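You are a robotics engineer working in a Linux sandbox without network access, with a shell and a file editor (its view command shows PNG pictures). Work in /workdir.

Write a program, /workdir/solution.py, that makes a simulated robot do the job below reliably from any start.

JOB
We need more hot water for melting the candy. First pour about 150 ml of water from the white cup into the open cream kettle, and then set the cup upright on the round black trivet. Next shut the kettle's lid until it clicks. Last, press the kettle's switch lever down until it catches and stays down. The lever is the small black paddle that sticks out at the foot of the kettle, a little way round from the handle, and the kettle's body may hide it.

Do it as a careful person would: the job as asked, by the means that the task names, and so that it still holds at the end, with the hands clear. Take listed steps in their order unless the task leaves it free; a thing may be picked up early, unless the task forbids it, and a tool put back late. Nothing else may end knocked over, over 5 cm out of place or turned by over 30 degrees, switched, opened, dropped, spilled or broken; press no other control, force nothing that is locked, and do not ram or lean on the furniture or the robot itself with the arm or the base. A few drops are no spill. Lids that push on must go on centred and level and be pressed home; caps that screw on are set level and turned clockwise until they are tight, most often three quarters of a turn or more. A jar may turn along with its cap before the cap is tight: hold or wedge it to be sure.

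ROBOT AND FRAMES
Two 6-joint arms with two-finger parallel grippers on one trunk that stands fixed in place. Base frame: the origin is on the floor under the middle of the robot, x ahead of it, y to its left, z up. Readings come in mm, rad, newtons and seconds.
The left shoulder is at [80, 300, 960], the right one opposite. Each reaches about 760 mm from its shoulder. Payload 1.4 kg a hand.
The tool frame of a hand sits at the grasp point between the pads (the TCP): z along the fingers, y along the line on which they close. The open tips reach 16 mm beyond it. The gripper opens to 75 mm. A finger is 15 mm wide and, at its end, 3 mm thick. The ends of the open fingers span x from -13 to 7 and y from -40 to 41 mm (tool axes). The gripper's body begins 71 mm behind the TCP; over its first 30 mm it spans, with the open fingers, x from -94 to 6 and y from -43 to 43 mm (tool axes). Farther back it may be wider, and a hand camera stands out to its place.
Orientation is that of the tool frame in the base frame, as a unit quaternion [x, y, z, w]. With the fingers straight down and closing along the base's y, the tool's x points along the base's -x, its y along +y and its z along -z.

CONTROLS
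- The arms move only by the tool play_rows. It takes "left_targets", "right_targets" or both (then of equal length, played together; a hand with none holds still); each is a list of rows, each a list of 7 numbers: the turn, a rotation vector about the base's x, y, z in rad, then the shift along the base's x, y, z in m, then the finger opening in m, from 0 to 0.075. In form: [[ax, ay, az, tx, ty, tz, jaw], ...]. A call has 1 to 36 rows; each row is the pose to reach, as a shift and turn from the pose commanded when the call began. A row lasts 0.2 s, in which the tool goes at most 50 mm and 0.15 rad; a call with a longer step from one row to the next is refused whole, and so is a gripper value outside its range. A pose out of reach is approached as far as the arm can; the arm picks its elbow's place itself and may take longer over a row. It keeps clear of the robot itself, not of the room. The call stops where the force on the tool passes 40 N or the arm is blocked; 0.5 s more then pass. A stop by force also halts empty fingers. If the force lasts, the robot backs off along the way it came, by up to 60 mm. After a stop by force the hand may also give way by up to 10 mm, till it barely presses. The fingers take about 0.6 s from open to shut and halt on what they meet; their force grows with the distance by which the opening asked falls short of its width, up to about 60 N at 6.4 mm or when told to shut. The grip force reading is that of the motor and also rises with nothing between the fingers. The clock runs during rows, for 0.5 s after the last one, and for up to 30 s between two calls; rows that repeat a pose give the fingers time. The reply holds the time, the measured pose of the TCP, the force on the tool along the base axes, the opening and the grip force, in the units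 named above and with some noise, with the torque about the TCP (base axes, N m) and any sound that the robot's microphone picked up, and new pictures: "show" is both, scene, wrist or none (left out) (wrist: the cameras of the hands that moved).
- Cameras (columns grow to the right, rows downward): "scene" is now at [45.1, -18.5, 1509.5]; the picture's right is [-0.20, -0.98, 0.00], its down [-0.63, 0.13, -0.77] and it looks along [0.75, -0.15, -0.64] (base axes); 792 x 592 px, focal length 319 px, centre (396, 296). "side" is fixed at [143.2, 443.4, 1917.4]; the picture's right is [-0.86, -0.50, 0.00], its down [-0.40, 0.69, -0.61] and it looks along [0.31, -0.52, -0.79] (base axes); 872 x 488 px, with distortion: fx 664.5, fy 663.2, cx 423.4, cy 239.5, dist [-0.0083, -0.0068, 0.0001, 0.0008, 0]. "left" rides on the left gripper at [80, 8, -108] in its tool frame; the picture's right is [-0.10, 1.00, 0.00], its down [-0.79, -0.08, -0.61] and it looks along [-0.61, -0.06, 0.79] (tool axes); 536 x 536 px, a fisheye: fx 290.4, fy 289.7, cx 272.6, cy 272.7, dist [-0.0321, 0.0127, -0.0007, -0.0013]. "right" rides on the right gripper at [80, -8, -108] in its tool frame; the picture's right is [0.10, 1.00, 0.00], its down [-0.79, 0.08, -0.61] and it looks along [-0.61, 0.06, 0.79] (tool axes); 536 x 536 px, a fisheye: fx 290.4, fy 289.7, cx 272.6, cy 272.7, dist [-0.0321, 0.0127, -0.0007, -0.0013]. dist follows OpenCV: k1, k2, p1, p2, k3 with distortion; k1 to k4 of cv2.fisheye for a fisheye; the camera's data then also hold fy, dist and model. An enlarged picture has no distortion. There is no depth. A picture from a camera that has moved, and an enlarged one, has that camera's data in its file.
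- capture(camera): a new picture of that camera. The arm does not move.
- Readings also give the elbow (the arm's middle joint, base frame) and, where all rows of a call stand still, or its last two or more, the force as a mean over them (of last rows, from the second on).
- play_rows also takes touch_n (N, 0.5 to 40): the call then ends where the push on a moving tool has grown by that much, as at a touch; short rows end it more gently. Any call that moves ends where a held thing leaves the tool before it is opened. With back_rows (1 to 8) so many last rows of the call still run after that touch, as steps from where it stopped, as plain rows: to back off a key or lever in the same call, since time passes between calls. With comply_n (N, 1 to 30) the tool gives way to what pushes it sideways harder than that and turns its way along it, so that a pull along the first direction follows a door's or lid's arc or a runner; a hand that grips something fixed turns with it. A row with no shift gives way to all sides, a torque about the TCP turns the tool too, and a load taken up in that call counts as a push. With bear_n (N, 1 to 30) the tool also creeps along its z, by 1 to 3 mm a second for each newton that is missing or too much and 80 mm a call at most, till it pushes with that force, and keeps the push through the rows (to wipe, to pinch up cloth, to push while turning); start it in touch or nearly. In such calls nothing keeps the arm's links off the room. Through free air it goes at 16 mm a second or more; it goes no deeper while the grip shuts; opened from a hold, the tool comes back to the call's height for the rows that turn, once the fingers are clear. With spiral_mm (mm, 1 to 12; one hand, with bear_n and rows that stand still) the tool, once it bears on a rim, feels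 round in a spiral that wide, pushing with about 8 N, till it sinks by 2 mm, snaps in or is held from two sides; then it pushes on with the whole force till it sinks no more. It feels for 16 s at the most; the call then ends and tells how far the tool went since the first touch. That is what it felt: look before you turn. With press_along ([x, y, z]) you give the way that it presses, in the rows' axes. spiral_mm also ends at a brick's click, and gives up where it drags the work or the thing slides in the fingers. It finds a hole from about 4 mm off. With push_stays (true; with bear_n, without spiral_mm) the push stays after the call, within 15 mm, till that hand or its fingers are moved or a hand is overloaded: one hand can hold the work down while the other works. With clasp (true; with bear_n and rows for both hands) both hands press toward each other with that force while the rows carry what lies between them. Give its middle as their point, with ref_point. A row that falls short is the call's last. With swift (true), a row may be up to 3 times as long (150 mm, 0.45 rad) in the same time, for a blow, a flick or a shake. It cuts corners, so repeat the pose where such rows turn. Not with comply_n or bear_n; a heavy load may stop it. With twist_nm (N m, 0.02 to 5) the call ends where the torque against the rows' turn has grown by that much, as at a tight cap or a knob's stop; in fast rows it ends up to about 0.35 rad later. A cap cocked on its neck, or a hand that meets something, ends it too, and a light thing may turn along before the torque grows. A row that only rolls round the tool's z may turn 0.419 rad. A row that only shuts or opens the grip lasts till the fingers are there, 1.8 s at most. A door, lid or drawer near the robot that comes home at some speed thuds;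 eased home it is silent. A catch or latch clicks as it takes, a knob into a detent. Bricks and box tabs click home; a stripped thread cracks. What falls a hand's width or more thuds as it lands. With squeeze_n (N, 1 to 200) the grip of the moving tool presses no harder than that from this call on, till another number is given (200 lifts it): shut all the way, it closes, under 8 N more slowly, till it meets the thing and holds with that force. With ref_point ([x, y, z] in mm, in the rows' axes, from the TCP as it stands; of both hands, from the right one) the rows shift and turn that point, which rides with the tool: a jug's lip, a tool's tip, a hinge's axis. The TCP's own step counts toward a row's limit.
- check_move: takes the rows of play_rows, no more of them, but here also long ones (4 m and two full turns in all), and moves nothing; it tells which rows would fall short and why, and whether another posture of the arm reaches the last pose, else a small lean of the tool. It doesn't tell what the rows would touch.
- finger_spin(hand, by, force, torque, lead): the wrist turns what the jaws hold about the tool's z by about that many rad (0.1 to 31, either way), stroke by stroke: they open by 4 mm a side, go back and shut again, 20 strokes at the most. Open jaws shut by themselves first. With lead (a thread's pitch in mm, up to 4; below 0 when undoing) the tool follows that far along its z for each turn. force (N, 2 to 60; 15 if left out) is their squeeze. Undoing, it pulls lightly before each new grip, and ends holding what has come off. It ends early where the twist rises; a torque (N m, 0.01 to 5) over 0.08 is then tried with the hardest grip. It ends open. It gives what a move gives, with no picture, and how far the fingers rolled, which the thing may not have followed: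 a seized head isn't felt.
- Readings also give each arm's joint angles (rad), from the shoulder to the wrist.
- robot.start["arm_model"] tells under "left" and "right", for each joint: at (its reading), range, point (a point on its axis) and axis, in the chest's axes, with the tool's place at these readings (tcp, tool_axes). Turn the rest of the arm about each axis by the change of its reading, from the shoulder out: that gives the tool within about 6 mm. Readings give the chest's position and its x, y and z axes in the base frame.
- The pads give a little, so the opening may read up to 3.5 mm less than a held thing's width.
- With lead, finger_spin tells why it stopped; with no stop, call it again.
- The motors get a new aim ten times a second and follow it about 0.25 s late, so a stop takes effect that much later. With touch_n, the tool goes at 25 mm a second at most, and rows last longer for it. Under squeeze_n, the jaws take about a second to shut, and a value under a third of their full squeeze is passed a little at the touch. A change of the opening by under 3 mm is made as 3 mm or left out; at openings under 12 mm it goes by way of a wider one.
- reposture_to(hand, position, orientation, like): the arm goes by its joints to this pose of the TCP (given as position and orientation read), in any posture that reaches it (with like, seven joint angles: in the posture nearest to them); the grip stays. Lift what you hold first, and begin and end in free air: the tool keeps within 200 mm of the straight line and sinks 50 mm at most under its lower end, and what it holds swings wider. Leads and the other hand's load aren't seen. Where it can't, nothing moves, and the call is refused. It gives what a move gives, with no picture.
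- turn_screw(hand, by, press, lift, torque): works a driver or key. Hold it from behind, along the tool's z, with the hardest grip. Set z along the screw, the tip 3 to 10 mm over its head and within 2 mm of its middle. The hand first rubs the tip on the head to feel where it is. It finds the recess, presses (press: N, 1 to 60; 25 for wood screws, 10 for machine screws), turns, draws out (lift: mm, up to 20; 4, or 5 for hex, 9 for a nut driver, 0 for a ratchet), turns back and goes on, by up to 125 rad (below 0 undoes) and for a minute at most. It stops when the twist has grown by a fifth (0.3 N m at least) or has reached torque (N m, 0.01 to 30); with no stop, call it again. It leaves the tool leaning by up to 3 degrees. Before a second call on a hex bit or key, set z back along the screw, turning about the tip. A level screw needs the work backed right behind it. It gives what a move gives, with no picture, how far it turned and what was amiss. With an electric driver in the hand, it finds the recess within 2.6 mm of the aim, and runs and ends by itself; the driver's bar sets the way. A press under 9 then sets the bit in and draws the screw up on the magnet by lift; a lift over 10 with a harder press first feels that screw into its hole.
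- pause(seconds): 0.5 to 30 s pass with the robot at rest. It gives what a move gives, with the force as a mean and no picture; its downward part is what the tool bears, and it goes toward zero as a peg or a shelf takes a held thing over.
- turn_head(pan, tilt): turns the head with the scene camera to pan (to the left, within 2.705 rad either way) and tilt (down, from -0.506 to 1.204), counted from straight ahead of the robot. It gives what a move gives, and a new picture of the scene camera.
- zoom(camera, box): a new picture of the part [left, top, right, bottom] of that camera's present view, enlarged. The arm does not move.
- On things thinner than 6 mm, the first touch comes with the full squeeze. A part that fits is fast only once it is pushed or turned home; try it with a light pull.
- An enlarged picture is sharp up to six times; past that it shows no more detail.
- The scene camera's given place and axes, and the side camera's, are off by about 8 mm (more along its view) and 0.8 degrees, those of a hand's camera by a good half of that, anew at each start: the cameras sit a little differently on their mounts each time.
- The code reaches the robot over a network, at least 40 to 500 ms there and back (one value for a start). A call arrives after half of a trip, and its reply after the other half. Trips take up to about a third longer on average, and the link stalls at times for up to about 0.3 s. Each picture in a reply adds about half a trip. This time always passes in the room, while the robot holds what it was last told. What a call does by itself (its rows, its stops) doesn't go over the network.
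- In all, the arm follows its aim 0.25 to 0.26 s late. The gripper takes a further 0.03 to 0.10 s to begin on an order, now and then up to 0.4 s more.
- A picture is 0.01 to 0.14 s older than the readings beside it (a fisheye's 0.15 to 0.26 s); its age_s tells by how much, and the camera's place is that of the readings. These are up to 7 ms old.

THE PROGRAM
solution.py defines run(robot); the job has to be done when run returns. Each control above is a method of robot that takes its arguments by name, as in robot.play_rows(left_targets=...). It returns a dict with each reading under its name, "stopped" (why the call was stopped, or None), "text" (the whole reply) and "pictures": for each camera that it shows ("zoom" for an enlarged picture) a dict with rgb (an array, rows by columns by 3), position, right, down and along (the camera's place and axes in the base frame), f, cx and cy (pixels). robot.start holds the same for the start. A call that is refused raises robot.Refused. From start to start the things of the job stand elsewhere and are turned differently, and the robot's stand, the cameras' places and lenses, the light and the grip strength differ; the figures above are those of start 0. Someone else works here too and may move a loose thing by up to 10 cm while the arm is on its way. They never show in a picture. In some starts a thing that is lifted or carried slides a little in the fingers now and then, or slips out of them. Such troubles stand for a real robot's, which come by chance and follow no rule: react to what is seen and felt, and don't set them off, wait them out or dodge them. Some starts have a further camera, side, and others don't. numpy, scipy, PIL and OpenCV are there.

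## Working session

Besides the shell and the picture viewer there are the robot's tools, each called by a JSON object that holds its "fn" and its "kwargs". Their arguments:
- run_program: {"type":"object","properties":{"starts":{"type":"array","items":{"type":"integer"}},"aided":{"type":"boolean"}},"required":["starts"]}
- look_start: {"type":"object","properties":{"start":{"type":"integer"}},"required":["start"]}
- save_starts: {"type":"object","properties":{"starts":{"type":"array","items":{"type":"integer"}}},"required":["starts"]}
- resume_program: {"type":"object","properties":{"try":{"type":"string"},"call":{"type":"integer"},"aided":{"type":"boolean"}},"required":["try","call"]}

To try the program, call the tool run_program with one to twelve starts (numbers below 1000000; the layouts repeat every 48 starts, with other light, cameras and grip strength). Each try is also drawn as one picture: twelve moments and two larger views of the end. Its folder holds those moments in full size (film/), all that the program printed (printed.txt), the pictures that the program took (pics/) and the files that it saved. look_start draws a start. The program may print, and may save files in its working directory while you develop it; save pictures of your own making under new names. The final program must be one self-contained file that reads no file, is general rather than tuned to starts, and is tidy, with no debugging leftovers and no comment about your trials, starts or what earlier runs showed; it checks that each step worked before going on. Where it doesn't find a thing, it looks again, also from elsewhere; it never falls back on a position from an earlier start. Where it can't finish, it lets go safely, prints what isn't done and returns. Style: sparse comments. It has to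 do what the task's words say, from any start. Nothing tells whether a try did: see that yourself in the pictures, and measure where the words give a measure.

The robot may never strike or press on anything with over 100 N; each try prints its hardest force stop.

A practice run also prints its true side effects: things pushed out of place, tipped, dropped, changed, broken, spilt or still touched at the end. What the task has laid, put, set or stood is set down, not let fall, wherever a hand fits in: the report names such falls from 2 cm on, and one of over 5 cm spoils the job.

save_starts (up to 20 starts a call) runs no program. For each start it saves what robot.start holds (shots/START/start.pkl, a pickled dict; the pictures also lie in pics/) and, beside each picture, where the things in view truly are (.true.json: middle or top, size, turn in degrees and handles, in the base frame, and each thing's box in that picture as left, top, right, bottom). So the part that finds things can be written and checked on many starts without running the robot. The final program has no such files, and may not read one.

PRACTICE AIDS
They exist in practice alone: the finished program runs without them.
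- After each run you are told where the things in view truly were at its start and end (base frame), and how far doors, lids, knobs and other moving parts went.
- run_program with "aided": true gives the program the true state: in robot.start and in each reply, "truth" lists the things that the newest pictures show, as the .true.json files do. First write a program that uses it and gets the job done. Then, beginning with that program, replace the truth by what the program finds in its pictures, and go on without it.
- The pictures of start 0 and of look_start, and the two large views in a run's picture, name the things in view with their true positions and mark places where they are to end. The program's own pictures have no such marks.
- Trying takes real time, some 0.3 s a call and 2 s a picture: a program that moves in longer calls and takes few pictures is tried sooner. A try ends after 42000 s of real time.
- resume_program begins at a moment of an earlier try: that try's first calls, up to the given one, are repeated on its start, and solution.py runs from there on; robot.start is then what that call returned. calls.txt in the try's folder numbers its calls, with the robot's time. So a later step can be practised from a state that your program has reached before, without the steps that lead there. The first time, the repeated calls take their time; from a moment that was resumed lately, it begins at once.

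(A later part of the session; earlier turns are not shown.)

{"fn": "run_program", "kwargs": {"starts": [394102,192161,78129,519369,674881,667369,497308,150597,169240,656875]}}

```text
start 394102: the program ran to its end; ended at 241 s after 97 calls; force stops 0; side effects: none; picture: runs/052_start394102/film.png
truly, at the start (base frame, mm): white cup middle [415.0, -125.0, 958.0], turned -168.0 degrees; kettle middle [600.0, 130.0, 1024.0], turned 110.0 degrees; trivet middle [601.0, -281.0, 919.0], turned -86.0 degrees; kettle lid middle [592.0, 150.0, 1182.0], turned to 82.0 degrees (shut 0.0, open 82.0); kettle switch middle [683.0, 185.0, 948.0], turned to 0.0 degrees (shut 0.0, open 14.0); oven temperature dial middle [365.0, 403.0, 816.0], turned to -0.0 degrees (shut 0.0, open 260.0); hob four zone key middle [472.0, 443.0, 916.0], slid to -0.0 (shut 0.0, open 2.0); hob three zone key middle [472.0, 483.0, 916.0], slid to -0.0 (shut 0.0, open 2.0); hob two zone key middle [472.0, 523.0, 916.0], slid to -0.0 (shut 0.0, open 2.0); hob one zone key middle [472.0, 563.0, 916.0], slid to -0.0 (shut 0.0, open 2.0); hob plus key middle [472.0, 623.0, 916.0], slid to -0.0 (shut 0.0, open 2.0); kettle base middle [611.0, 100.0, 921.0], turned -71.0 degrees; hob minus key middle [472.0, 663.0, 916.0], slid to -0.0 (shut 0.0, open 2.0); hob power key middle [472.0, 703.0, 916.0], slid to -0.0 (shut 0.0, open 2.0)
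truly, at the end (base frame, mm): white cup middle [604.0, -280.0, 976.0], turned 176.0 degrees; kettle middle [600.0, 130.0, 1024.0], turned 110.0 degrees; trivet middle [601.0, -281.0, 919.0], turned -86.0 degrees; kettle lid middle [609.0, 103.0, 1125.0], turned to -0.0 degrees (shut 0.0, open 82.0); kettle switch middle [682.0, 184.0, 939.0], turned to 14.0 degrees (shut 0.0, open 14.0); hob three zone key middle [472.0, 483.0, 916.0], slid to -0.0 (shut 0.0, open 2.0); hob two zone key middle [472.0, 523.0, 916.0], slid to -0.0 (shut 0.0, open 2.0); hob four zone key middle [472.0, 443.0, 916.0], slid to -0.0 (shut 0.0, open 2.0); hob one zone key middle [472.0, 563.0, 916.0], slid to -0.0 (shut 0.0, open 2.0); oven temperature dial middle [365.0, 403.0, 816.0], turned to -0.0 degrees (shut 0.0, open 260.0); hob plus key middle [472.0, 623.0, 916.0], slid to -0.0 (shut 0.0, open 2.0); hob minus key middle [472.0, 663.0, 916.0], slid to -0.0 (shut 0.0, open 2.0); hob power key middle [472.0, 703.0, 916.0], slid to -0.0 (shut 0.0, open 2.0); oven mode dial middle [365.0, 743.0, 816.0], turned to -0.0 degrees (shut 0.0, open 270.0)
truly, parts that move: kettle lid turns from 0 (shut) to 82 (open) degrees: 82 at the start, -0 to 82 on the way, -0 at the end; kettle switch turns from 0 (shut) to 14 (open) degrees: 0 at the start, 0 to 14 on the way, 14 at the end; oven temperature dial turns from 0 (shut) to 260 (open) degrees: -0 at the start, -0 to -0 on the way, -0 at the end; hob four zone key slides from 0 (shut) to 2 (open) mm: -0 at the start, -0 to -0 on the way, -0 at the end; hob three zone key slides from 0 (shut) to 2 (open) mm: -0 at the start, -0 to -0 on the way, -0 at the end; hob two zone key slides from 0 (shut) to 2 (open) mm: -0 at the start, -0 to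 -0 on the way, -0 at the end; hob one zone key slides from 0 (shut) to 2 (open) mm: -0 at the start, -0 to -0 on the way, -0 at the end; hob plus key slides from 0 (shut) to 2 (open) mm: -0 at the start, -0 to -0 on the way, -0 at the end
Poured about 154 ml.
Done.

start 192161: the program ran to its end; ended at 227 s after 88 calls; force stops 0; side effects: none; picture: runs/052_start192161/film.png
truly, at the start (base frame, mm): white cup middle [455.0, -39.0, 958.0], turned 148.0 degrees; kettle middle [550.0, 180.0, 1024.0], turned 110.0 degrees; trivet middle [480.0, -237.0, 919.0], turned 69.0 degrees; kettle lid middle [542.0, 200.0, 1182.0], turned to 82.0 degrees (shut 0.0, open 82.0); kettle switch middle [633.0, 235.0, 948.0], turned to 0.0 degrees (shut 0.0, open 14.0); hob four zone key middle [422.0, 493.0, 916.0], slid to -0.0 (shut 0.0, open 2.0); oven temperature dial middle [315.0, 453.0, 816.0], turned to -0.0 degrees (shut 0.0, open 260.0); hob three zone key middle [422.0, 533.0, 916.0], slid to -0.0 (shut 0.0, open 2.0); kettle base middle [561.0, 150.0, 921.0], turned -71.0 degrees; hob two zone key middle [422.0, 573.0, 916.0], slid to -0.0 (shut 0.0, open 2.0); hob one zone key middle [422.0, 613.0, 916.0], slid to -0.0 (shut 0.0, open 2.0); hob plus key middle [422.0, 673.0, 916.0], slid to -0.0 (shut 0.0, open 2.0); hob minus key middle [422.0, 713.0, 916.0], slid to -0.0 (shut 0.0, open 2.0)
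truly, at the end (base frame, mm): white cup middle [488.0, -236.0, 976.0], turned 111.0 degrees; kettle middle [550.0, 180.0, 1024.0], turned 110.0 degrees; trivet middle [480.0, -237.0, 919.0], turned 69.0 degrees; kettle lid middle [559.0, 153.0, 1125.0], turned to -0.0 degrees (shut 0.0, open 82.0); kettle switch middle [632.0, 234.0, 939.0], turned to 14.0 degrees (shut 0.0, open 14.0); hob four zone key middle [422.0, 493.0, 916.0], slid to -0.0 (shut 0.0, open 2.0); hob three zone key middle [422.0, 533.0, 916.0], slid to -0.0 (shut 0.0, open 2.0); hob two zone key middle [422.0, 573.0, 916.0], slid to -0.0 (shut 0.0, open 2.0); oven temperature dial middle [315.0, 453.0, 816.0], turned to -0.0 degrees (shut 0.0, open 260.0); hob one zone key middle [422.0, 613.0, 916.0], slid to -0.0 (shut 0.0, open 2.0)
truly, parts that move: kettle lid turns from 0 (shut) to 82 (open) degrees: 82 at the start, 0 to 82 on the way, -0 at the end; kettle switch turns from 0 (shut) to 14 (open) degrees: 0 at the start, 0 to 14 on the way, 14 at the end; hob four zone key slides from 0 (shut) to 2 (open) mm: -0 at the start, -0 to -0 on the way, -0 at the end; oven temperature dial turns from 0 (shut) to 260 (open) degrees: -0 at the start, -0 to -0 on the way, -0 at the end; hob three zone key slides from 0 (shut) to 2 (open) mm: -0 at the start, -0 to -0 on the way, -0 at the end; hob two zone key slides from 0 (shut) to 2 (open) mm: -0 at the start, -0 to -0 on the way, -0 at the end; hob one zone key slides from 0 (shut) to 2 (open) mm: -0 at the start, -0 to -0 on the way, -0 at the end; hob plus key slides from 0 (shut) to 2 (open) mm: -0 at the start, -0 to -0 on the way, -0 at the end
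Poured about 145 ml.
Done.

start 78129: the program ran to its end; ended at 206 s after 85 calls; force stops 0; side effects: none; picture: runs/052_start78129/film.png
truly, at the start (base frame, mm): white cup middle [457.0, -79.0, 958.0], turned -124.0 degrees; kettle middle [550.0, 180.0, 1024.0], turned 110.0 degrees; trivet middle [438.0, -284.0, 921.0], turned -96.0 degrees; kettle lid middle [542.0, 200.0, 1182.0], turned to 82.0 degrees (shut 0.0, open 82.0); kettle switch middle [633.0, 235.0, 948.0], turned to 0.0 degrees (shut 0.0, open 14.0); hob four zone key middle [422.0, 493.0, 916.0], slid to -0.0 (shut 0.0, open 2.0); hob three zone key middle [422.0, 533.0, 916.0], slid to -0.0 (shut 0.0, open 2.0); oven temperature dial middle [315.0, 453.0, 816.0], turned to -0.0 degrees (shut 0.0, open 260.0); hob two zone key middle [422.0, 573.0, 916.0], slid to -0.0 (shut 0.0, open 2.0); hob one zone key middle [422.0, 613.0, 916.0], slid to -0.0 (shut 0.0, open 2.0); hob plus key middle [422.0, 673.0, 916.0], slid to -0.0 (shut 0.0, open 2.0); hob minus key middle [422.0, 713.0, 916.0], slid to -0.0 (shut 0.0, open 2.0); hob power key middle [422.0, 753.0, 916.0], slid to -0.0 (shut 0.0, open 2.0); oven mode dial middle [315.0, 793.0, 816.0], turned to -0.0 degrees (shut 0.0, open 270.0)
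truly, at the end (base frame, mm): white cup middle [450.0, -284.0, 977.0], turned -161.0 degrees; kettle middle [550.0, 180.0, 1024.0], turned 110.0 degrees; trivet middle [438.0, -284.0, 921.0], turned -96.0 degrees; kettle lid middle [559.0, 153.0, 1125.0], turned to -0.0 degrees (shut 0.0, open 82.0); kettle switch middle [632.0, 234.0, 939.0], turned to 14.0 degrees (shut 0.0, open 14.0); hob four zone key middle [422.0, 493.0, 916.0], slid to -0.0 (shut 0.0, open 2.0); hob three zone key middle [422.0, 533.0, 916.0], slid to -0.0 (shut 0.0, open 2.0); hob two zone key middle [422.0, 573.0, 916.0], slid to -0.0 (shut 0.0, open 2.0); hob one zone key middle [422.0, 613.0, 916.0], slid to -0.0 (shut 0.0, open 2.0); oven temperature dial middle [315.0, 453.0, 816.0], turned to -0.0 degrees (shut 0.0, open 260.0); hob plus key middle [422.0, 673.0, 916.0], slid to -0.0 (shut 0.0, open 2.0); hob minus key middle [422.0, 713.0, 916.0], slid to -0.0 (shut 0.0, open 2.0); hob power key middle [422.0, 753.0, 916.0], slid to -0.0 (shut 0.0, open 2.0); oven mode dial middle [315.0, 793.0, 816.0], turned to -0.0 degrees (shut 0.0, open 270.0)
truly, parts that move: kettle lid turns from 0 (shut) to 82 (open) degrees: 82 at the start, -0 to 82 on the way, -0 at the end; kettle switch turns from 0 (shut) to 14 (open) degrees: 0 at the start, 0 to 14 on the way, 14 at the end; hob four zone key slides from 0 (shut) to 2 (open) mm: -0 at the start, -0 to -0 on the way, -0 at the end; hob three zone key slides from 0 (shut) to 2 (open) mm: -0 at the start, -0 to -0 on the way, -0 at the end; oven temperature dial turns from 0 (shut) to 260 (open) degrees: -0 at the start, -0 to -0 on the way, -0 at the end; hob two zone key slides from 0 (shut) to 2 (open) mm: -0 at the start, -0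 to -0 on the way, -0 at the end; hob one zone key slides from 0 (shut) to 2 (open) mm: -0 at the start, -0 to -0 on the way, -0 at the end; hob plus key slides from 0 (shut) to 2 (open) mm: -0 at the start, -0 to -0 on the way, -0 at the end
Poured about 154 ml.
Done.

start 519369: the program ran to its end; ended at 280 s after 115 calls; force stops 0; side effects: spilled 25 ml or g; something was spilt; picture: runs/052_start519369/film.png
truly, at the start (base frame, mm): white cup middle [379.0, -131.0, 958.0], turned -79.0 degrees; kettle middle [550.0, 80.0, 1024.0], turned 110.0 degrees; trivet middle [550.0, -307.0, 919.0], turned 80.0 degrees; kettle lid middle [542.0, 100.0, 1182.0], turned to 82.0 degrees (shut 0.0, open 82.0); kettle switch middle [633.0, 135.0, 948.0], turned to 0.0 degrees (shut 0.0, open 14.0); hob four zone key middle [422.0, 393.0, 916.0], slid to -0.0 (shut 0.0, open 2.0); hob three zone key middle [422.0, 433.0, 916.0], slid to -0.0 (shut 0.0, open 2.0); oven temperature dial middle [315.0, 353.0, 816.0], turned to -0.0 degrees (shut 0.0, open 260.0); hob two zone key middle [422.0, 473.0, 916.0], slid to -0.0 (shut 0.0, open 2.0); hob one zone key middle [422.0, 513.0, 916.0], slid to -0.0 (shut 0.0, open 2.0); hob plus key middle [422.0, 573.0, 916.0], slid to -0.0 (shut 0.0, open 2.0); hob minus key middle [422.0, 613.0, 916.0], slid to -0.0 (shut 0.0, open 2.0); kettle base middle [561.0, 50.0, 921.0], turned -71.0 degrees; hob power key middle [422.0, 653.0, 916.0], slid to -0.0 (shut 0.0, open 2.0); oven mode dial middle [315.0, 693.0, 816.0], turned to -0.0 degrees (shut 0.0, open 270.0)
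truly, at the end (base frame, mm): white cup middle [554.0, -311.0, 976.0], turned -176.0 degrees; kettle middle [550.0, 80.0, 1024.0], turned 110.0 degrees; trivet middle [550.0, -307.0, 919.0], turned 80.0 degrees; kettle lid middle [559.0, 53.0, 1125.0], turned to -0.0 degrees (shut 0.0, open 82.0); kettle switch middle [632.0, 134.0, 939.0], turned to 14.0 degrees (shut 0.0, open 14.0); hob two zone key middle [422.0, 473.0, 916.0], slid to -0.0 (shut 0.0, open 2.0); hob one zone key middle [422.0, 513.0, 916.0], slid to -0.0 (shut 0.0, open 2.0); hob three zone key middle [422.0, 433.0, 916.0], slid to -0.0 (shut 0.0, open 2.0); hob four zone key middle [422.0, 393.0, 916.0], slid to -0.0 (shut 0.0, open 2.0); oven temperature dial middle [315.0, 353.0, 816.0], turned to -0.0 degrees (shut 0.0, open 260.0)
truly, parts that move: kettle lid turns from 0 (shut) to 82 (open) degrees: 82 at the start, -0 to 82 on the way, -0 at the end; kettle switch turns from 0 (shut) to 14 (open) degrees: 0 at the start, 0 to 14 on the way, 14 at the end; hob four zone key slides from 0 (shut) to 2 (open) mm: -0 at the start, -0 to -0 on the way, -0 at the end; hob three zone key slides from 0 (shut) to 2 (open) mm: -0 at the start, -0 to -0 on the way, -0 at the end; oven temperature dial turns from 0 (shut) to 260 (open) degrees: -0 at the start, -0 to -0 on the way, -0 at the end; hob two zone key slides from 0 (shut) to 2 (open) mm: -0 at the start, -0 to -0 on the way, -0 at the end; hob one zone key slides from 0 (shut) to 2 (open) mm: -0 at the start, -0 to -0 on the way, -0 at the end; hob plus key slides from 0 (shut) to 2 (open) mm: -0 at the start, -0 to -0 on the way, -0 at the end
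Setback: the cup has slipped out
Poured about 161 ml.
Done.

start 674881: the program ran to its end; ended at 203 s after 83 calls; force stops 0; side effects: none; picture: runs/052_start674881/film.png
truly, at the start (base frame, mm): white cup middle [540.0, -43.0, 958.0], turned 102.0 degrees; kettle middle [550.0, 180.0, 1024.0], turned 110.0 degrees; trivet middle [426.0, -246.0, 919.0], turned -91.0 degrees; kettle lid middle [542.0, 200.0, 1182.0], turned to 82.0 degrees (shut 0.0, open 82.0); kettle switch middle [633.0, 235.0, 948.0], turned to 0.0 degrees (shut 0.0, open 14.0); hob four zone key middle [422.0, 493.0, 916.0], slid to -0.0 (shut 0.0, open 2.0); oven temperature dial middle [315.0, 453.0, 816.0], turned to -0.0 degrees (shut 0.0, open 260.0); hob three zone key middle [422.0, 533.0, 916.0], slid to -0.0 (shut 0.0, open 2.0); hob two zone key middle [422.0, 573.0, 916.0], slid to -0.0 (shut 0.0, open 2.0); kettle base middle [561.0, 150.0, 921.0], turned -71.0 degrees; hob one zone key middle [422.0, 613.0, 916.0], slid to -0.0 (shut 0.0, open 2.0); hob plus key middle [422.0, 673.0, 916.0], slid to -0.0 (shut 0.0, open 2.0); hob minus key middle [422.0, 713.0, 916.0], slid to -0.0 (shut 0.0, open 2.0)
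truly, at the end (base frame, mm): white cup middle [434.0, -247.0, 976.0], turned 80.0 degrees; kettle middle [550.0, 180.0, 1024.0], turned 110.0 degrees; trivet middle [426.0, -246.0, 919.0], turned -91.0 degrees; kettle lid middle [559.0, 153.0, 1125.0], turned to -0.0 degrees (shut 0.0, open 82.0); kettle switch middle [632.0, 234.0, 939.0], turned to 14.0 degrees (shut 0.0, open 14.0); hob four zone key middle [422.0, 493.0, 916.0], slid to -0.0 (shut 0.0, open 2.0); hob three zone key middle [422.0, 533.0, 916.0], slid to -0.0 (shut 0.0, open 2.0); hob two zone key middle [422.0, 573.0, 916.0], slid to -0.0 (shut 0.0, open 2.0); oven temperature dial middle [315.0, 453.0, 816.0], turned to -0.0 degrees (shut 0.0, open 260.0); hob one zone key middle [422.0, 613.0, 916.0], slid to -0.0 (shut 0.0, open 2.0)
truly, parts that move: kettle lid turns from 0 (shut) to 82 (open) degrees: 82 at the start, -0 to 82 on the way, -0 at the end; kettle switch turns from 0 (shut) to 14 (open) degrees: 0 at the start, 0 to 14 on the way, 14 at the end; hob four zone key slides from 0 (shut) to 2 (open) mm: -0 at the start, -0 to -0 on the way, -0 at the end; oven temperature dial turns from 0 (shut) to 260 (open) degrees: -0 at the start, -0 to -0 on the way, -0 at the end; hob three zone key slides from 0 (shut) to 2 (open) mm: -0 at the start, -0 to -0 on the way, -0 at the end; hob two zone key slides from 0 (shut) to 2 (open) mm: -0 at the start, -0 to -0 on the way, -0 at the end; hob one zone key slides from 0 (shut) to 2 (open) mm: -0 at the start, -0 to -0 on the way, -0 at the end; hob plus key slides from 0 (shut) to 2 (open) mm: -0 at the start, -0 to -0 on the way, -0 at the end
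Poured about 150 ml.
Done.

start 667369: the program ran to its end; ended at 210 s after 86 calls; force stops 0; side effects: none; picture: runs/052_start667369/film.png
truly, at the start (base frame, mm): white cup middle [425.0, -108.0, 958.0], turned 9.0 degrees; kettle middle [550.0, 130.0, 1024.0], turned 110.0 degrees; trivet middle [528.0, -312.0, 919.0], turned -116.0 degrees; kettle lid middle [542.0, 150.0, 1182.0], turned to 82.0 degrees (shut 0.0, open 82.0); kettle switch middle [633.0, 185.0, 948.0], turned to 0.0 degrees (shut 0.0, open 14.0); hob four zone key middle [422.0, 443.0, 916.0], slid to -0.0 (shut 0.0, open 2.0); oven temperature dial middle [315.0, 403.0, 816.0], turned to -0.0 degrees (shut 0.0, open 260.0); hob three zone key middle [422.0, 483.0, 916.0], slid to -0.0 (shut 0.0, open 2.0); hob two zone key middle [422.0, 523.0, 916.0], slid to -0.0 (shut 0.0, open 2.0); hob one zone key middle [422.0, 563.0, 916.0], slid to -0.0 (shut 0.0, open 2.0); kettle base middle [561.0, 100.0, 921.0], turned -71.0 degrees; hob plus key middle [422.0, 623.0, 916.0], slid to -0.0 (shut 0.0, open 2.0); hob minus key middle [422.0, 663.0, 916.0], slid to -0.0 (shut 0.0, open 2.0); hob power key middle [422.0, 703.0, 916.0], slid to -0.0 (shut 0.0, open 2.0)
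truly, at the end (base frame, mm): white cup middle [542.0, -314.0, 976.0], turned -33.0 degrees; kettle middle [550.0, 130.0, 1024.0], turned 110.0 degrees; trivet middle [528.0, -312.0, 919.0], turned -116.0 degrees; kettle lid middle [559.0, 103.0, 1125.0], turned to -0.0 degrees (shut 0.0, open 82.0); kettle switch middle [631.0, 185.0, 939.0], turned to 14.0 degrees (shut 0.0, open 14.0); hob three zone key middle [422.0, 483.0, 916.0], slid to -0.0 (shut 0.0, open 2.0); hob four zone key middle [422.0, 443.0, 916.0], slid to -0.0 (shut 0.0, open 2.0); hob two zone key middle [422.0, 523.0, 916.0], slid to -0.0 (shut 0.0, open 2.0); hob one zone key middle [422.0, 563.0, 916.0], slid to -0.0 (shut 0.0, open 2.0); oven temperature dial middle [315.0, 403.0, 816.0], turned to -0.0 degrees (shut 0.0, open 260.0); hob plus key middle [422.0, 623.0, 916.0], slid to -0.0 (shut 0.0, open 2.0)
truly, parts that move: kettle lid turns from 0 (shut) to 82 (open) degrees: 82 at the start, -0 to 82 on the way, -0 at the end; kettle switch turns from 0 (shut) to 14 (open) degrees: 0 at the start, 0 to 14 on the way, 14 at the end; hob four zone key slides from 0 (shut) to 2 (open) mm: -0 at the start, -0 to -0 on the way, -0 at the end; oven temperature dial turns from 0 (shut) to 260 (open) degrees: -0 at the start, -0 to -0 on the way, -0 at the end; hob three zone key slides from 0 (shut) to 2 (open) mm: -0 at the start, -0 to -0 on the way, -0 at the end; hob two zone key slides from 0 (shut) to 2 (open) mm: -0 at the start, -0 to -0 on the way, -0 at the end; hob one zone key slides from 0 (shut) to 2 (open) mm: -0 at the start, -0 to -0 on the way, -0 at the end; hob plus key slides from 0 (shut) to 2 (open) mm: -0 at the start, -0 to -0 on the way, -0 at the end
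Poured about 158 ml.
Done.

start 497308: the program ran to its end; ended at 208 s after 86 calls; force stops 0; side effects: none; picture: runs/052_start497308/film.png
truly, at the start (base frame, mm): white cup middle [383.0, -187.0, 958.0], turned 113.0 degrees; kettle middle [550.0, 80.0, 1024.0], turned 110.0 degrees; trivet middle [589.0, -284.0, 919.0], turned -100.0 degrees; kettle lid middle [542.0, 100.0, 1182.0], turned to 82.0 degrees (shut 0.0, open 82.0); kettle switch middle [633.0, 135.0, 948.0], turned to 0.0 degrees (shut 0.0, open 14.0); hob four zone key middle [422.0, 393.0, 916.0], slid to -0.0 (shut 0.0, open 2.0); hob three zone key middle [422.0, 433.0, 916.0], slid to -0.0 (shut 0.0, open 2.0); oven temperature dial middle [315.0, 353.0, 816.0], turned to -0.0 degrees (shut 0.0, open 260.0); hob two zone key middle [422.0, 473.0, 916.0], slid to -0.0 (shut 0.0, open 2.0); hob one zone key middle [422.0, 513.0, 916.0], slid to -0.0 (shut 0.0, open 2.0); hob plus key middle [422.0, 573.0, 916.0], slid to -0.0 (shut 0.0, open 2.0); hob minus key middle [422.0, 613.0, 916.0], slid to -0.0 (shut 0.0, open 2.0); kettle base middle [561.0, 50.0, 921.0], turned -71.0 degrees; hob power key middle [422.0, 653.0, 916.0], slid to -0.0 (shut 0.0, open 2.0)
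truly, at the end (base frame, mm): white cup middle [596.0, -284.0, 976.0], turned 88.0 degrees; kettle middle [550.0, 80.0, 1024.0], turned 110.0 degrees; trivet middle [589.0, -284.0, 919.0], turned -100.0 degrees; kettle lid middle [559.0, 53.0, 1125.0], turned to -0.0 degrees (shut 0.0, open 82.0); kettle switch middle [632.0, 134.0, 939.0], turned to 14.0 degrees (shut 0.0, open 14.0); hob two zone key middle [422.0, 473.0, 916.0], slid to -0.0 (shut 0.0, open 2.0); hob three zone key middle [422.0, 433.0, 916.0], slid to -0.0 (shut 0.0, open 2.0); hob one zone key middle [422.0, 513.0, 916.0], slid to -0.0 (shut 0.0, open 2.0); hob four zone key middle [422.0, 393.0, 916.0], slid to -0.0 (shut 0.0, open 2.0); hob plus key middle [422.0, 573.0, 916.0], slid to -0.0 (shut 0.0, open 2.0); hob minus key middle [422.0, 613.0, 916.0], slid to -0.0 (shut 0.0, open 2.0); oven temperature dial middle [315.0, 353.0, 816.0], turned to -0.0 degrees (shut 0.0, open 260.0); hob power key middle [422.0, 653.0, 916.0], slid to -0.0 (shut 0.0, open 2.0); oven mode dial middle [315.0, 693.0, 816.0], turned to -0.0 degrees (shut 0.0, open 270.0)
truly, parts that move: kettle lid turns from 0 (shut) to 82 (open) degrees: 82 at the start, -0 to 82 on the way, -0 at the end; kettle switch turns from 0 (shut) to 14 (open) degrees: 0 at the start, 0 to 14 on the way, 14 at the end; hob four zone key slides from 0 (shut) to 2 (open) mm: -0 at the start, -0 to -0 on the way, -0 at the end; hob three zone key slides from 0 (shut) to 2 (open) mm: -0 at the start, -0 to -0 on the way, -0 at the end; oven temperature dial turns from 0 (shut) to 260 (open) degrees: -0 at the start, -0 to -0 on the way, -0 at the end; hob two zone key slides from 0 (shut) to 2 (open) mm: -0 at the start, -0 to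 -0 on the way, -0 at the end; hob one zone key slides from 0 (shut) to 2 (open) mm: -0 at the start, -0 to -0 on the way, -0 at the end; hob plus key slides from 0 (shut) to 2 (open) mm: -0 at the start, -0 to -0 on the way, -0 at the end
Poured about 144 ml.
Done.

start 150597: the program ran to its end; ended at 194 s after 81 calls; force stops 0; side effects: none; picture: runs/052_start150597/film.png
truly, at the start (base frame, mm): white cup middle [450.0, -156.0, 958.0], turned -162.0 degrees; kettle middle [550.0, 80.0, 1024.0], turned 110.0 degrees; trivet middle [469.0, -333.0, 919.0], turned -175.0 degrees; kettle lid middle [542.0, 100.0, 1182.0], turned to 82.0 degrees (shut 0.0, open 82.0); kettle switch middle [633.0, 135.0, 948.0], turned to 0.0 degrees (shut 0.0, open 14.0); hob four zone key middle [422.0, 393.0, 916.0], slid to -0.0 (shut 0.0, open 2.0); hob three zone key middle [422.0, 433.0, 916.0], slid to -0.0 (shut 0.0, open 2.0); oven temperature dial middle [315.0, 353.0, 816.0], turned to 0.0 degrees (shut 0.0, open 260.0); hob two zone key middle [422.0, 473.0, 916.0], slid to -0.0 (shut 0.0, open 2.0); hob one zone key middle [422.0, 513.0, 916.0], slid to -0.0 (shut 0.0, open 2.0); hob plus key middle [422.0, 573.0, 916.0], slid to -0.0 (shut 0.0, open 2.0); hob minus key middle [422.0, 613.0, 916.0], slid to -0.0 (shut 0.0, open 2.0); kettle base middle [561.0, 50.0, 921.0], turned -71.0 degrees; hob power key middle [422.0, 653.0, 916.0], slid to -0.0 (shut 0.0, open 2.0); oven mode dial middle [315.0, 693.0, 816.0], turned to 0.0 degrees (shut 0.0, open 270.0)
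truly, at the end (base frame, mm): white cup middle [477.0, -335.0, 976.0], turned 171.0 degrees; kettle middle [550.0, 80.0, 1024.0], turned 110.0 degrees; trivet middle [469.0, -333.0, 919.0], turned -175.0 degrees; kettle lid middle [559.0, 53.0, 1125.0], turned to -0.0 degrees (shut 0.0, open 82.0); kettle switch middle [632.0, 134.0, 939.0], turned to 14.0 degrees (shut 0.0, open 14.0); hob two zone key middle [422.0, 473.0, 916.0], slid to -0.0 (shut 0.0, open 2.0); hob three zone key middle [422.0, 433.0, 916.0], slid to -0.0 (shut 0.0, open 2.0); hob one zone key middle [422.0, 513.0, 916.0], slid to -0.0 (shut 0.0, open 2.0); hob four zone key middle [422.0, 393.0, 916.0], slid to -0.0 (shut 0.0, open 2.0); hob plus key middle [422.0, 573.0, 916.0], slid to -0.0 (shut 0.0, open 2.0); hob minus key middle [422.0, 613.0, 916.0], slid to -0.0 (shut 0.0, open 2.0); oven temperature dial middle [315.0, 353.0, 816.0], turned to 0.0 degrees (shut 0.0, open 260.0)
truly, parts that move: kettle lid turns from 0 (shut) to 82 (open) degrees: 82 at the start, -0 to 82 on the way, -0 at the end; kettle switch turns from 0 (shut) to 14 (open) degrees: 0 at the start, 0 to 14 on the way, 14 at the end; hob four zone key slides from 0 (shut) to 2 (open) mm: -0 at the start, -0 to -0 on the way, -0 at the end; hob three zone key slides from 0 (shut) to 2 (open) mm: -0 at the start, -0 to -0 on the way, -0 at the end; oven temperature dial turns from 0 (shut) to 260 (open) degrees: 0 at the start, 0 to 0 on the way, 0 at the end; hob two zone key slides from 0 (shut) to 2 (open) mm: -0 at the start, -0 to -0 on the way, -0 at the end; hob one zone key slides from 0 (shut) to 2 (open) mm: -0 at the start, -0 to -0 on the way, -0 at the end; hob plus key slides from 0 (shut) to 2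 (open) mm: -0 at the start, -0 to -0 on the way, -0 at the end
Poured about 159 ml.
Done.

start 169240: the program ran to its end; ended at 242 s after 86 calls; force stops 0; side effects: none; picture: runs/052_start169240/film.png
truly, at the start (base frame, mm): white cup middle [370.0, -127.0, 958.0], turned 156.0 degrees; kettle middle [550.0, 80.0, 1024.0], turned 110.0 degrees; trivet middle [497.0, -338.0, 919.0], turned 131.0 degrees; kettle lid middle [542.0, 100.0, 1182.0], turned to 82.0 degrees (shut 0.0, open 82.0); kettle switch middle [633.0, 135.0, 948.0], turned to 0.0 degrees (shut 0.0, open 14.0); hob four zone key middle [422.0, 393.0, 916.0], slid to -0.0 (shut 0.0, open 2.0); hob three zone key middle [422.0, 433.0, 916.0], slid to -0.0 (shut 0.0, open 2.0); oven temperature dial middle [315.0, 353.0, 816.0], turned to -0.0 degrees (shut 0.0, open 260.0); hob two zone key middle [422.0, 473.0, 916.0], slid to -0.0 (shut 0.0, open 2.0); hob one zone key middle [422.0, 513.0, 916.0], slid to -0.0 (shut 0.0, open 2.0); hob plus key middle [422.0, 573.0, 916.0], slid to -0.0 (shut 0.0, open 2.0); hob minus key middle [422.0, 613.0, 916.0], slid to -0.0 (shut 0.0, open 2.0); kettle base middle [561.0, 50.0, 921.0], turned -71.0 degrees; hob power key middle [422.0, 653.0, 916.0], slid to -0.0 (shut 0.0, open 2.0)
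truly, at the end (base frame, mm): white cup middle [505.0, -340.0, 976.0], turned 120.0 degrees; kettle middle [550.0, 80.0, 1024.0], turned 110.0 degrees; trivet middle [497.0, -338.0, 919.0], turned 131.0 degrees; kettle lid middle [559.0, 53.0, 1125.0], turned to -0.0 degrees (shut 0.0, open 82.0); kettle switch middle [632.0, 134.0, 939.0], turned to 14.0 degrees (shut 0.0, open 14.0); hob two zone key middle [422.0, 473.0, 916.0], slid to -0.0 (shut 0.0, open 2.0); hob three zone key middle [422.0, 433.0, 916.0], slid to -0.0 (shut 0.0, open 2.0); hob one zone key middle [422.0, 513.0, 916.0], slid to -0.0 (shut 0.0, open 2.0); hob four zone key middle [422.0, 393.0, 916.0], slid to -0.0 (shut 0.0, open 2.0); hob plus key middle [422.0, 573.0, 916.0], slid to -0.0 (shut 0.0, open 2.0); oven temperature dial middle [315.0, 353.0, 816.0], turned to -0.0 degrees (shut 0.0, open 260.0)
truly, parts that move: kettle lid turns from 0 (shut) to 82 (open) degrees: 82 at the start, -0 to 82 on the way, -0 at the end; kettle switch turns from 0 (shut) to 14 (open) degrees: 0 at the start, 0 to 14 on the way, 14 at the end; hob four zone key slides from 0 (shut) to 2 (open) mm: -0 at the start, -0 to -0 on the way, -0 at the end; hob three zone key slides from 0 (shut) to 2 (open) mm: -0 at the start, -0 to -0 on the way, -0 at the end; oven temperature dial turns from 0 (shut) to 260 (open) degrees: -0 at the start, -0 to -0 on the way, -0 at the end; hob two zone key slides from 0 (shut) to 2 (open) mm: -0 at the start, -0 to -0 on the way, -0 at the end; hob one zone key slides from 0 (shut) to 2 (open) mm: -0 at the start, -0 to -0 on the way, -0 at the end; hob plus key slides from 0 (shut) to 2 (open) mm: -0 at the start, -0 to -0 on the way, -0 at the end
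Poured about 150 ml.
Done.

start 656875: the program ran to its end; ended at 264 s after 108 calls; force stops 0; side effects: none; picture: runs/052_start656875/film.png
truly, at the start (base frame, mm): white cup middle [455.0, -7.0, 958.0], turned 136.0 degrees; kettle middle [550.0, 230.0, 1024.0], turned 110.0 degrees; trivet middle [543.0, -190.0, 919.0], turned 5.0 degrees; kettle lid middle [542.0, 250.0, 1182.0], turned to 82.0 degrees (shut 0.0, open 82.0); kettle switch middle [633.0, 285.0, 948.0], turned to 0.0 degrees (shut 0.0, open 14.0); hob four zone key middle [422.0, 543.0, 916.0], slid to -0.0 (shut 0.0, open 2.0); oven temperature dial middle [315.0, 503.0, 816.0], turned to 0.0 degrees (shut 0.0, open 260.0); kettle base middle [561.0, 200.0, 921.0], turned -71.0 degrees; hob three zone key middle [422.0, 583.0, 916.0], slid to -0.0 (shut 0.0, open 2.0); hob two zone key middle [422.0, 623.0, 916.0], slid to -0.0 (shut 0.0, open 2.0); hob one zone key middle [422.0, 663.0, 916.0], slid to -0.0 (shut 0.0, open 2.0)
truly, at the end (base frame, mm): white cup middle [548.0, -191.0, 976.0], turned 105.0 degrees; kettle middle [550.0, 230.0, 1024.0], turned 110.0 degrees; trivet middle [543.0, -190.0, 919.0], turned 5.0 degrees; kettle lid middle [559.0, 203.0, 1125.0], turned to -0.0 degrees (shut 0.0, open 82.0); kettle switch middle [632.0, 284.0, 939.0], turned to 14.0 degrees (shut 0.0, open 14.0); hob four zone key middle [422.0, 543.0, 916.0], slid to -0.0 (shut 0.0, open 2.0); hob three zone key middle [422.0, 583.0, 916.0], slid to -0.0 (shut 0.0, open 2.0); oven temperature dial middle [315.0, 503.0, 816.0], turned to 0.0 degrees (shut 0.0, open 260.0); hob two zone key middle [422.0, 623.0, 916.0], slid to -0.0 (shut 0.0, open 2.0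); hob one zone key middle [422.0, 663.0, 916.0], slid to -0.0 (shut 0.0, open 2.0)
truly, parts that move: kettle lid turns from 0 (shut) to 82 (open) degrees: 82 at the start, -0 to 82 on the way, -0 at the end; kettle switch turns from 0 (shut) to 14 (open) degrees: 0 at the start, 0 to 14 on the way, 14 at the end; hob four zone key slides from 0 (shut) to 2 (open) mm: -0 at the start, -0 to -0 on the way, -0 at the end; oven temperature dial turns from 0 (shut) to 260 (open) degrees: 0 at the start, 0 to 0 on the way, 0 at the end; hob three zone key slides from 0 (shut) to 2 (open) mm: -0 at the start, -0 to -0 on the way, -0 at the end; hob two zone key slides from 0 (shut) to 2 (open) mm: -0 at the start, -0 to -0 on the way, -0 at the end; hob one zone key slides from 0 (shut) to 2 (open) mm: -0 at the start, -0 to -0 on the way, -0 at the end; hob plus key slides from 0 (shut) to 2 (open) mm: -0 at the start, -0 to -0 on the way, -0 at the end
Poured about 148 ml.
Done.
```

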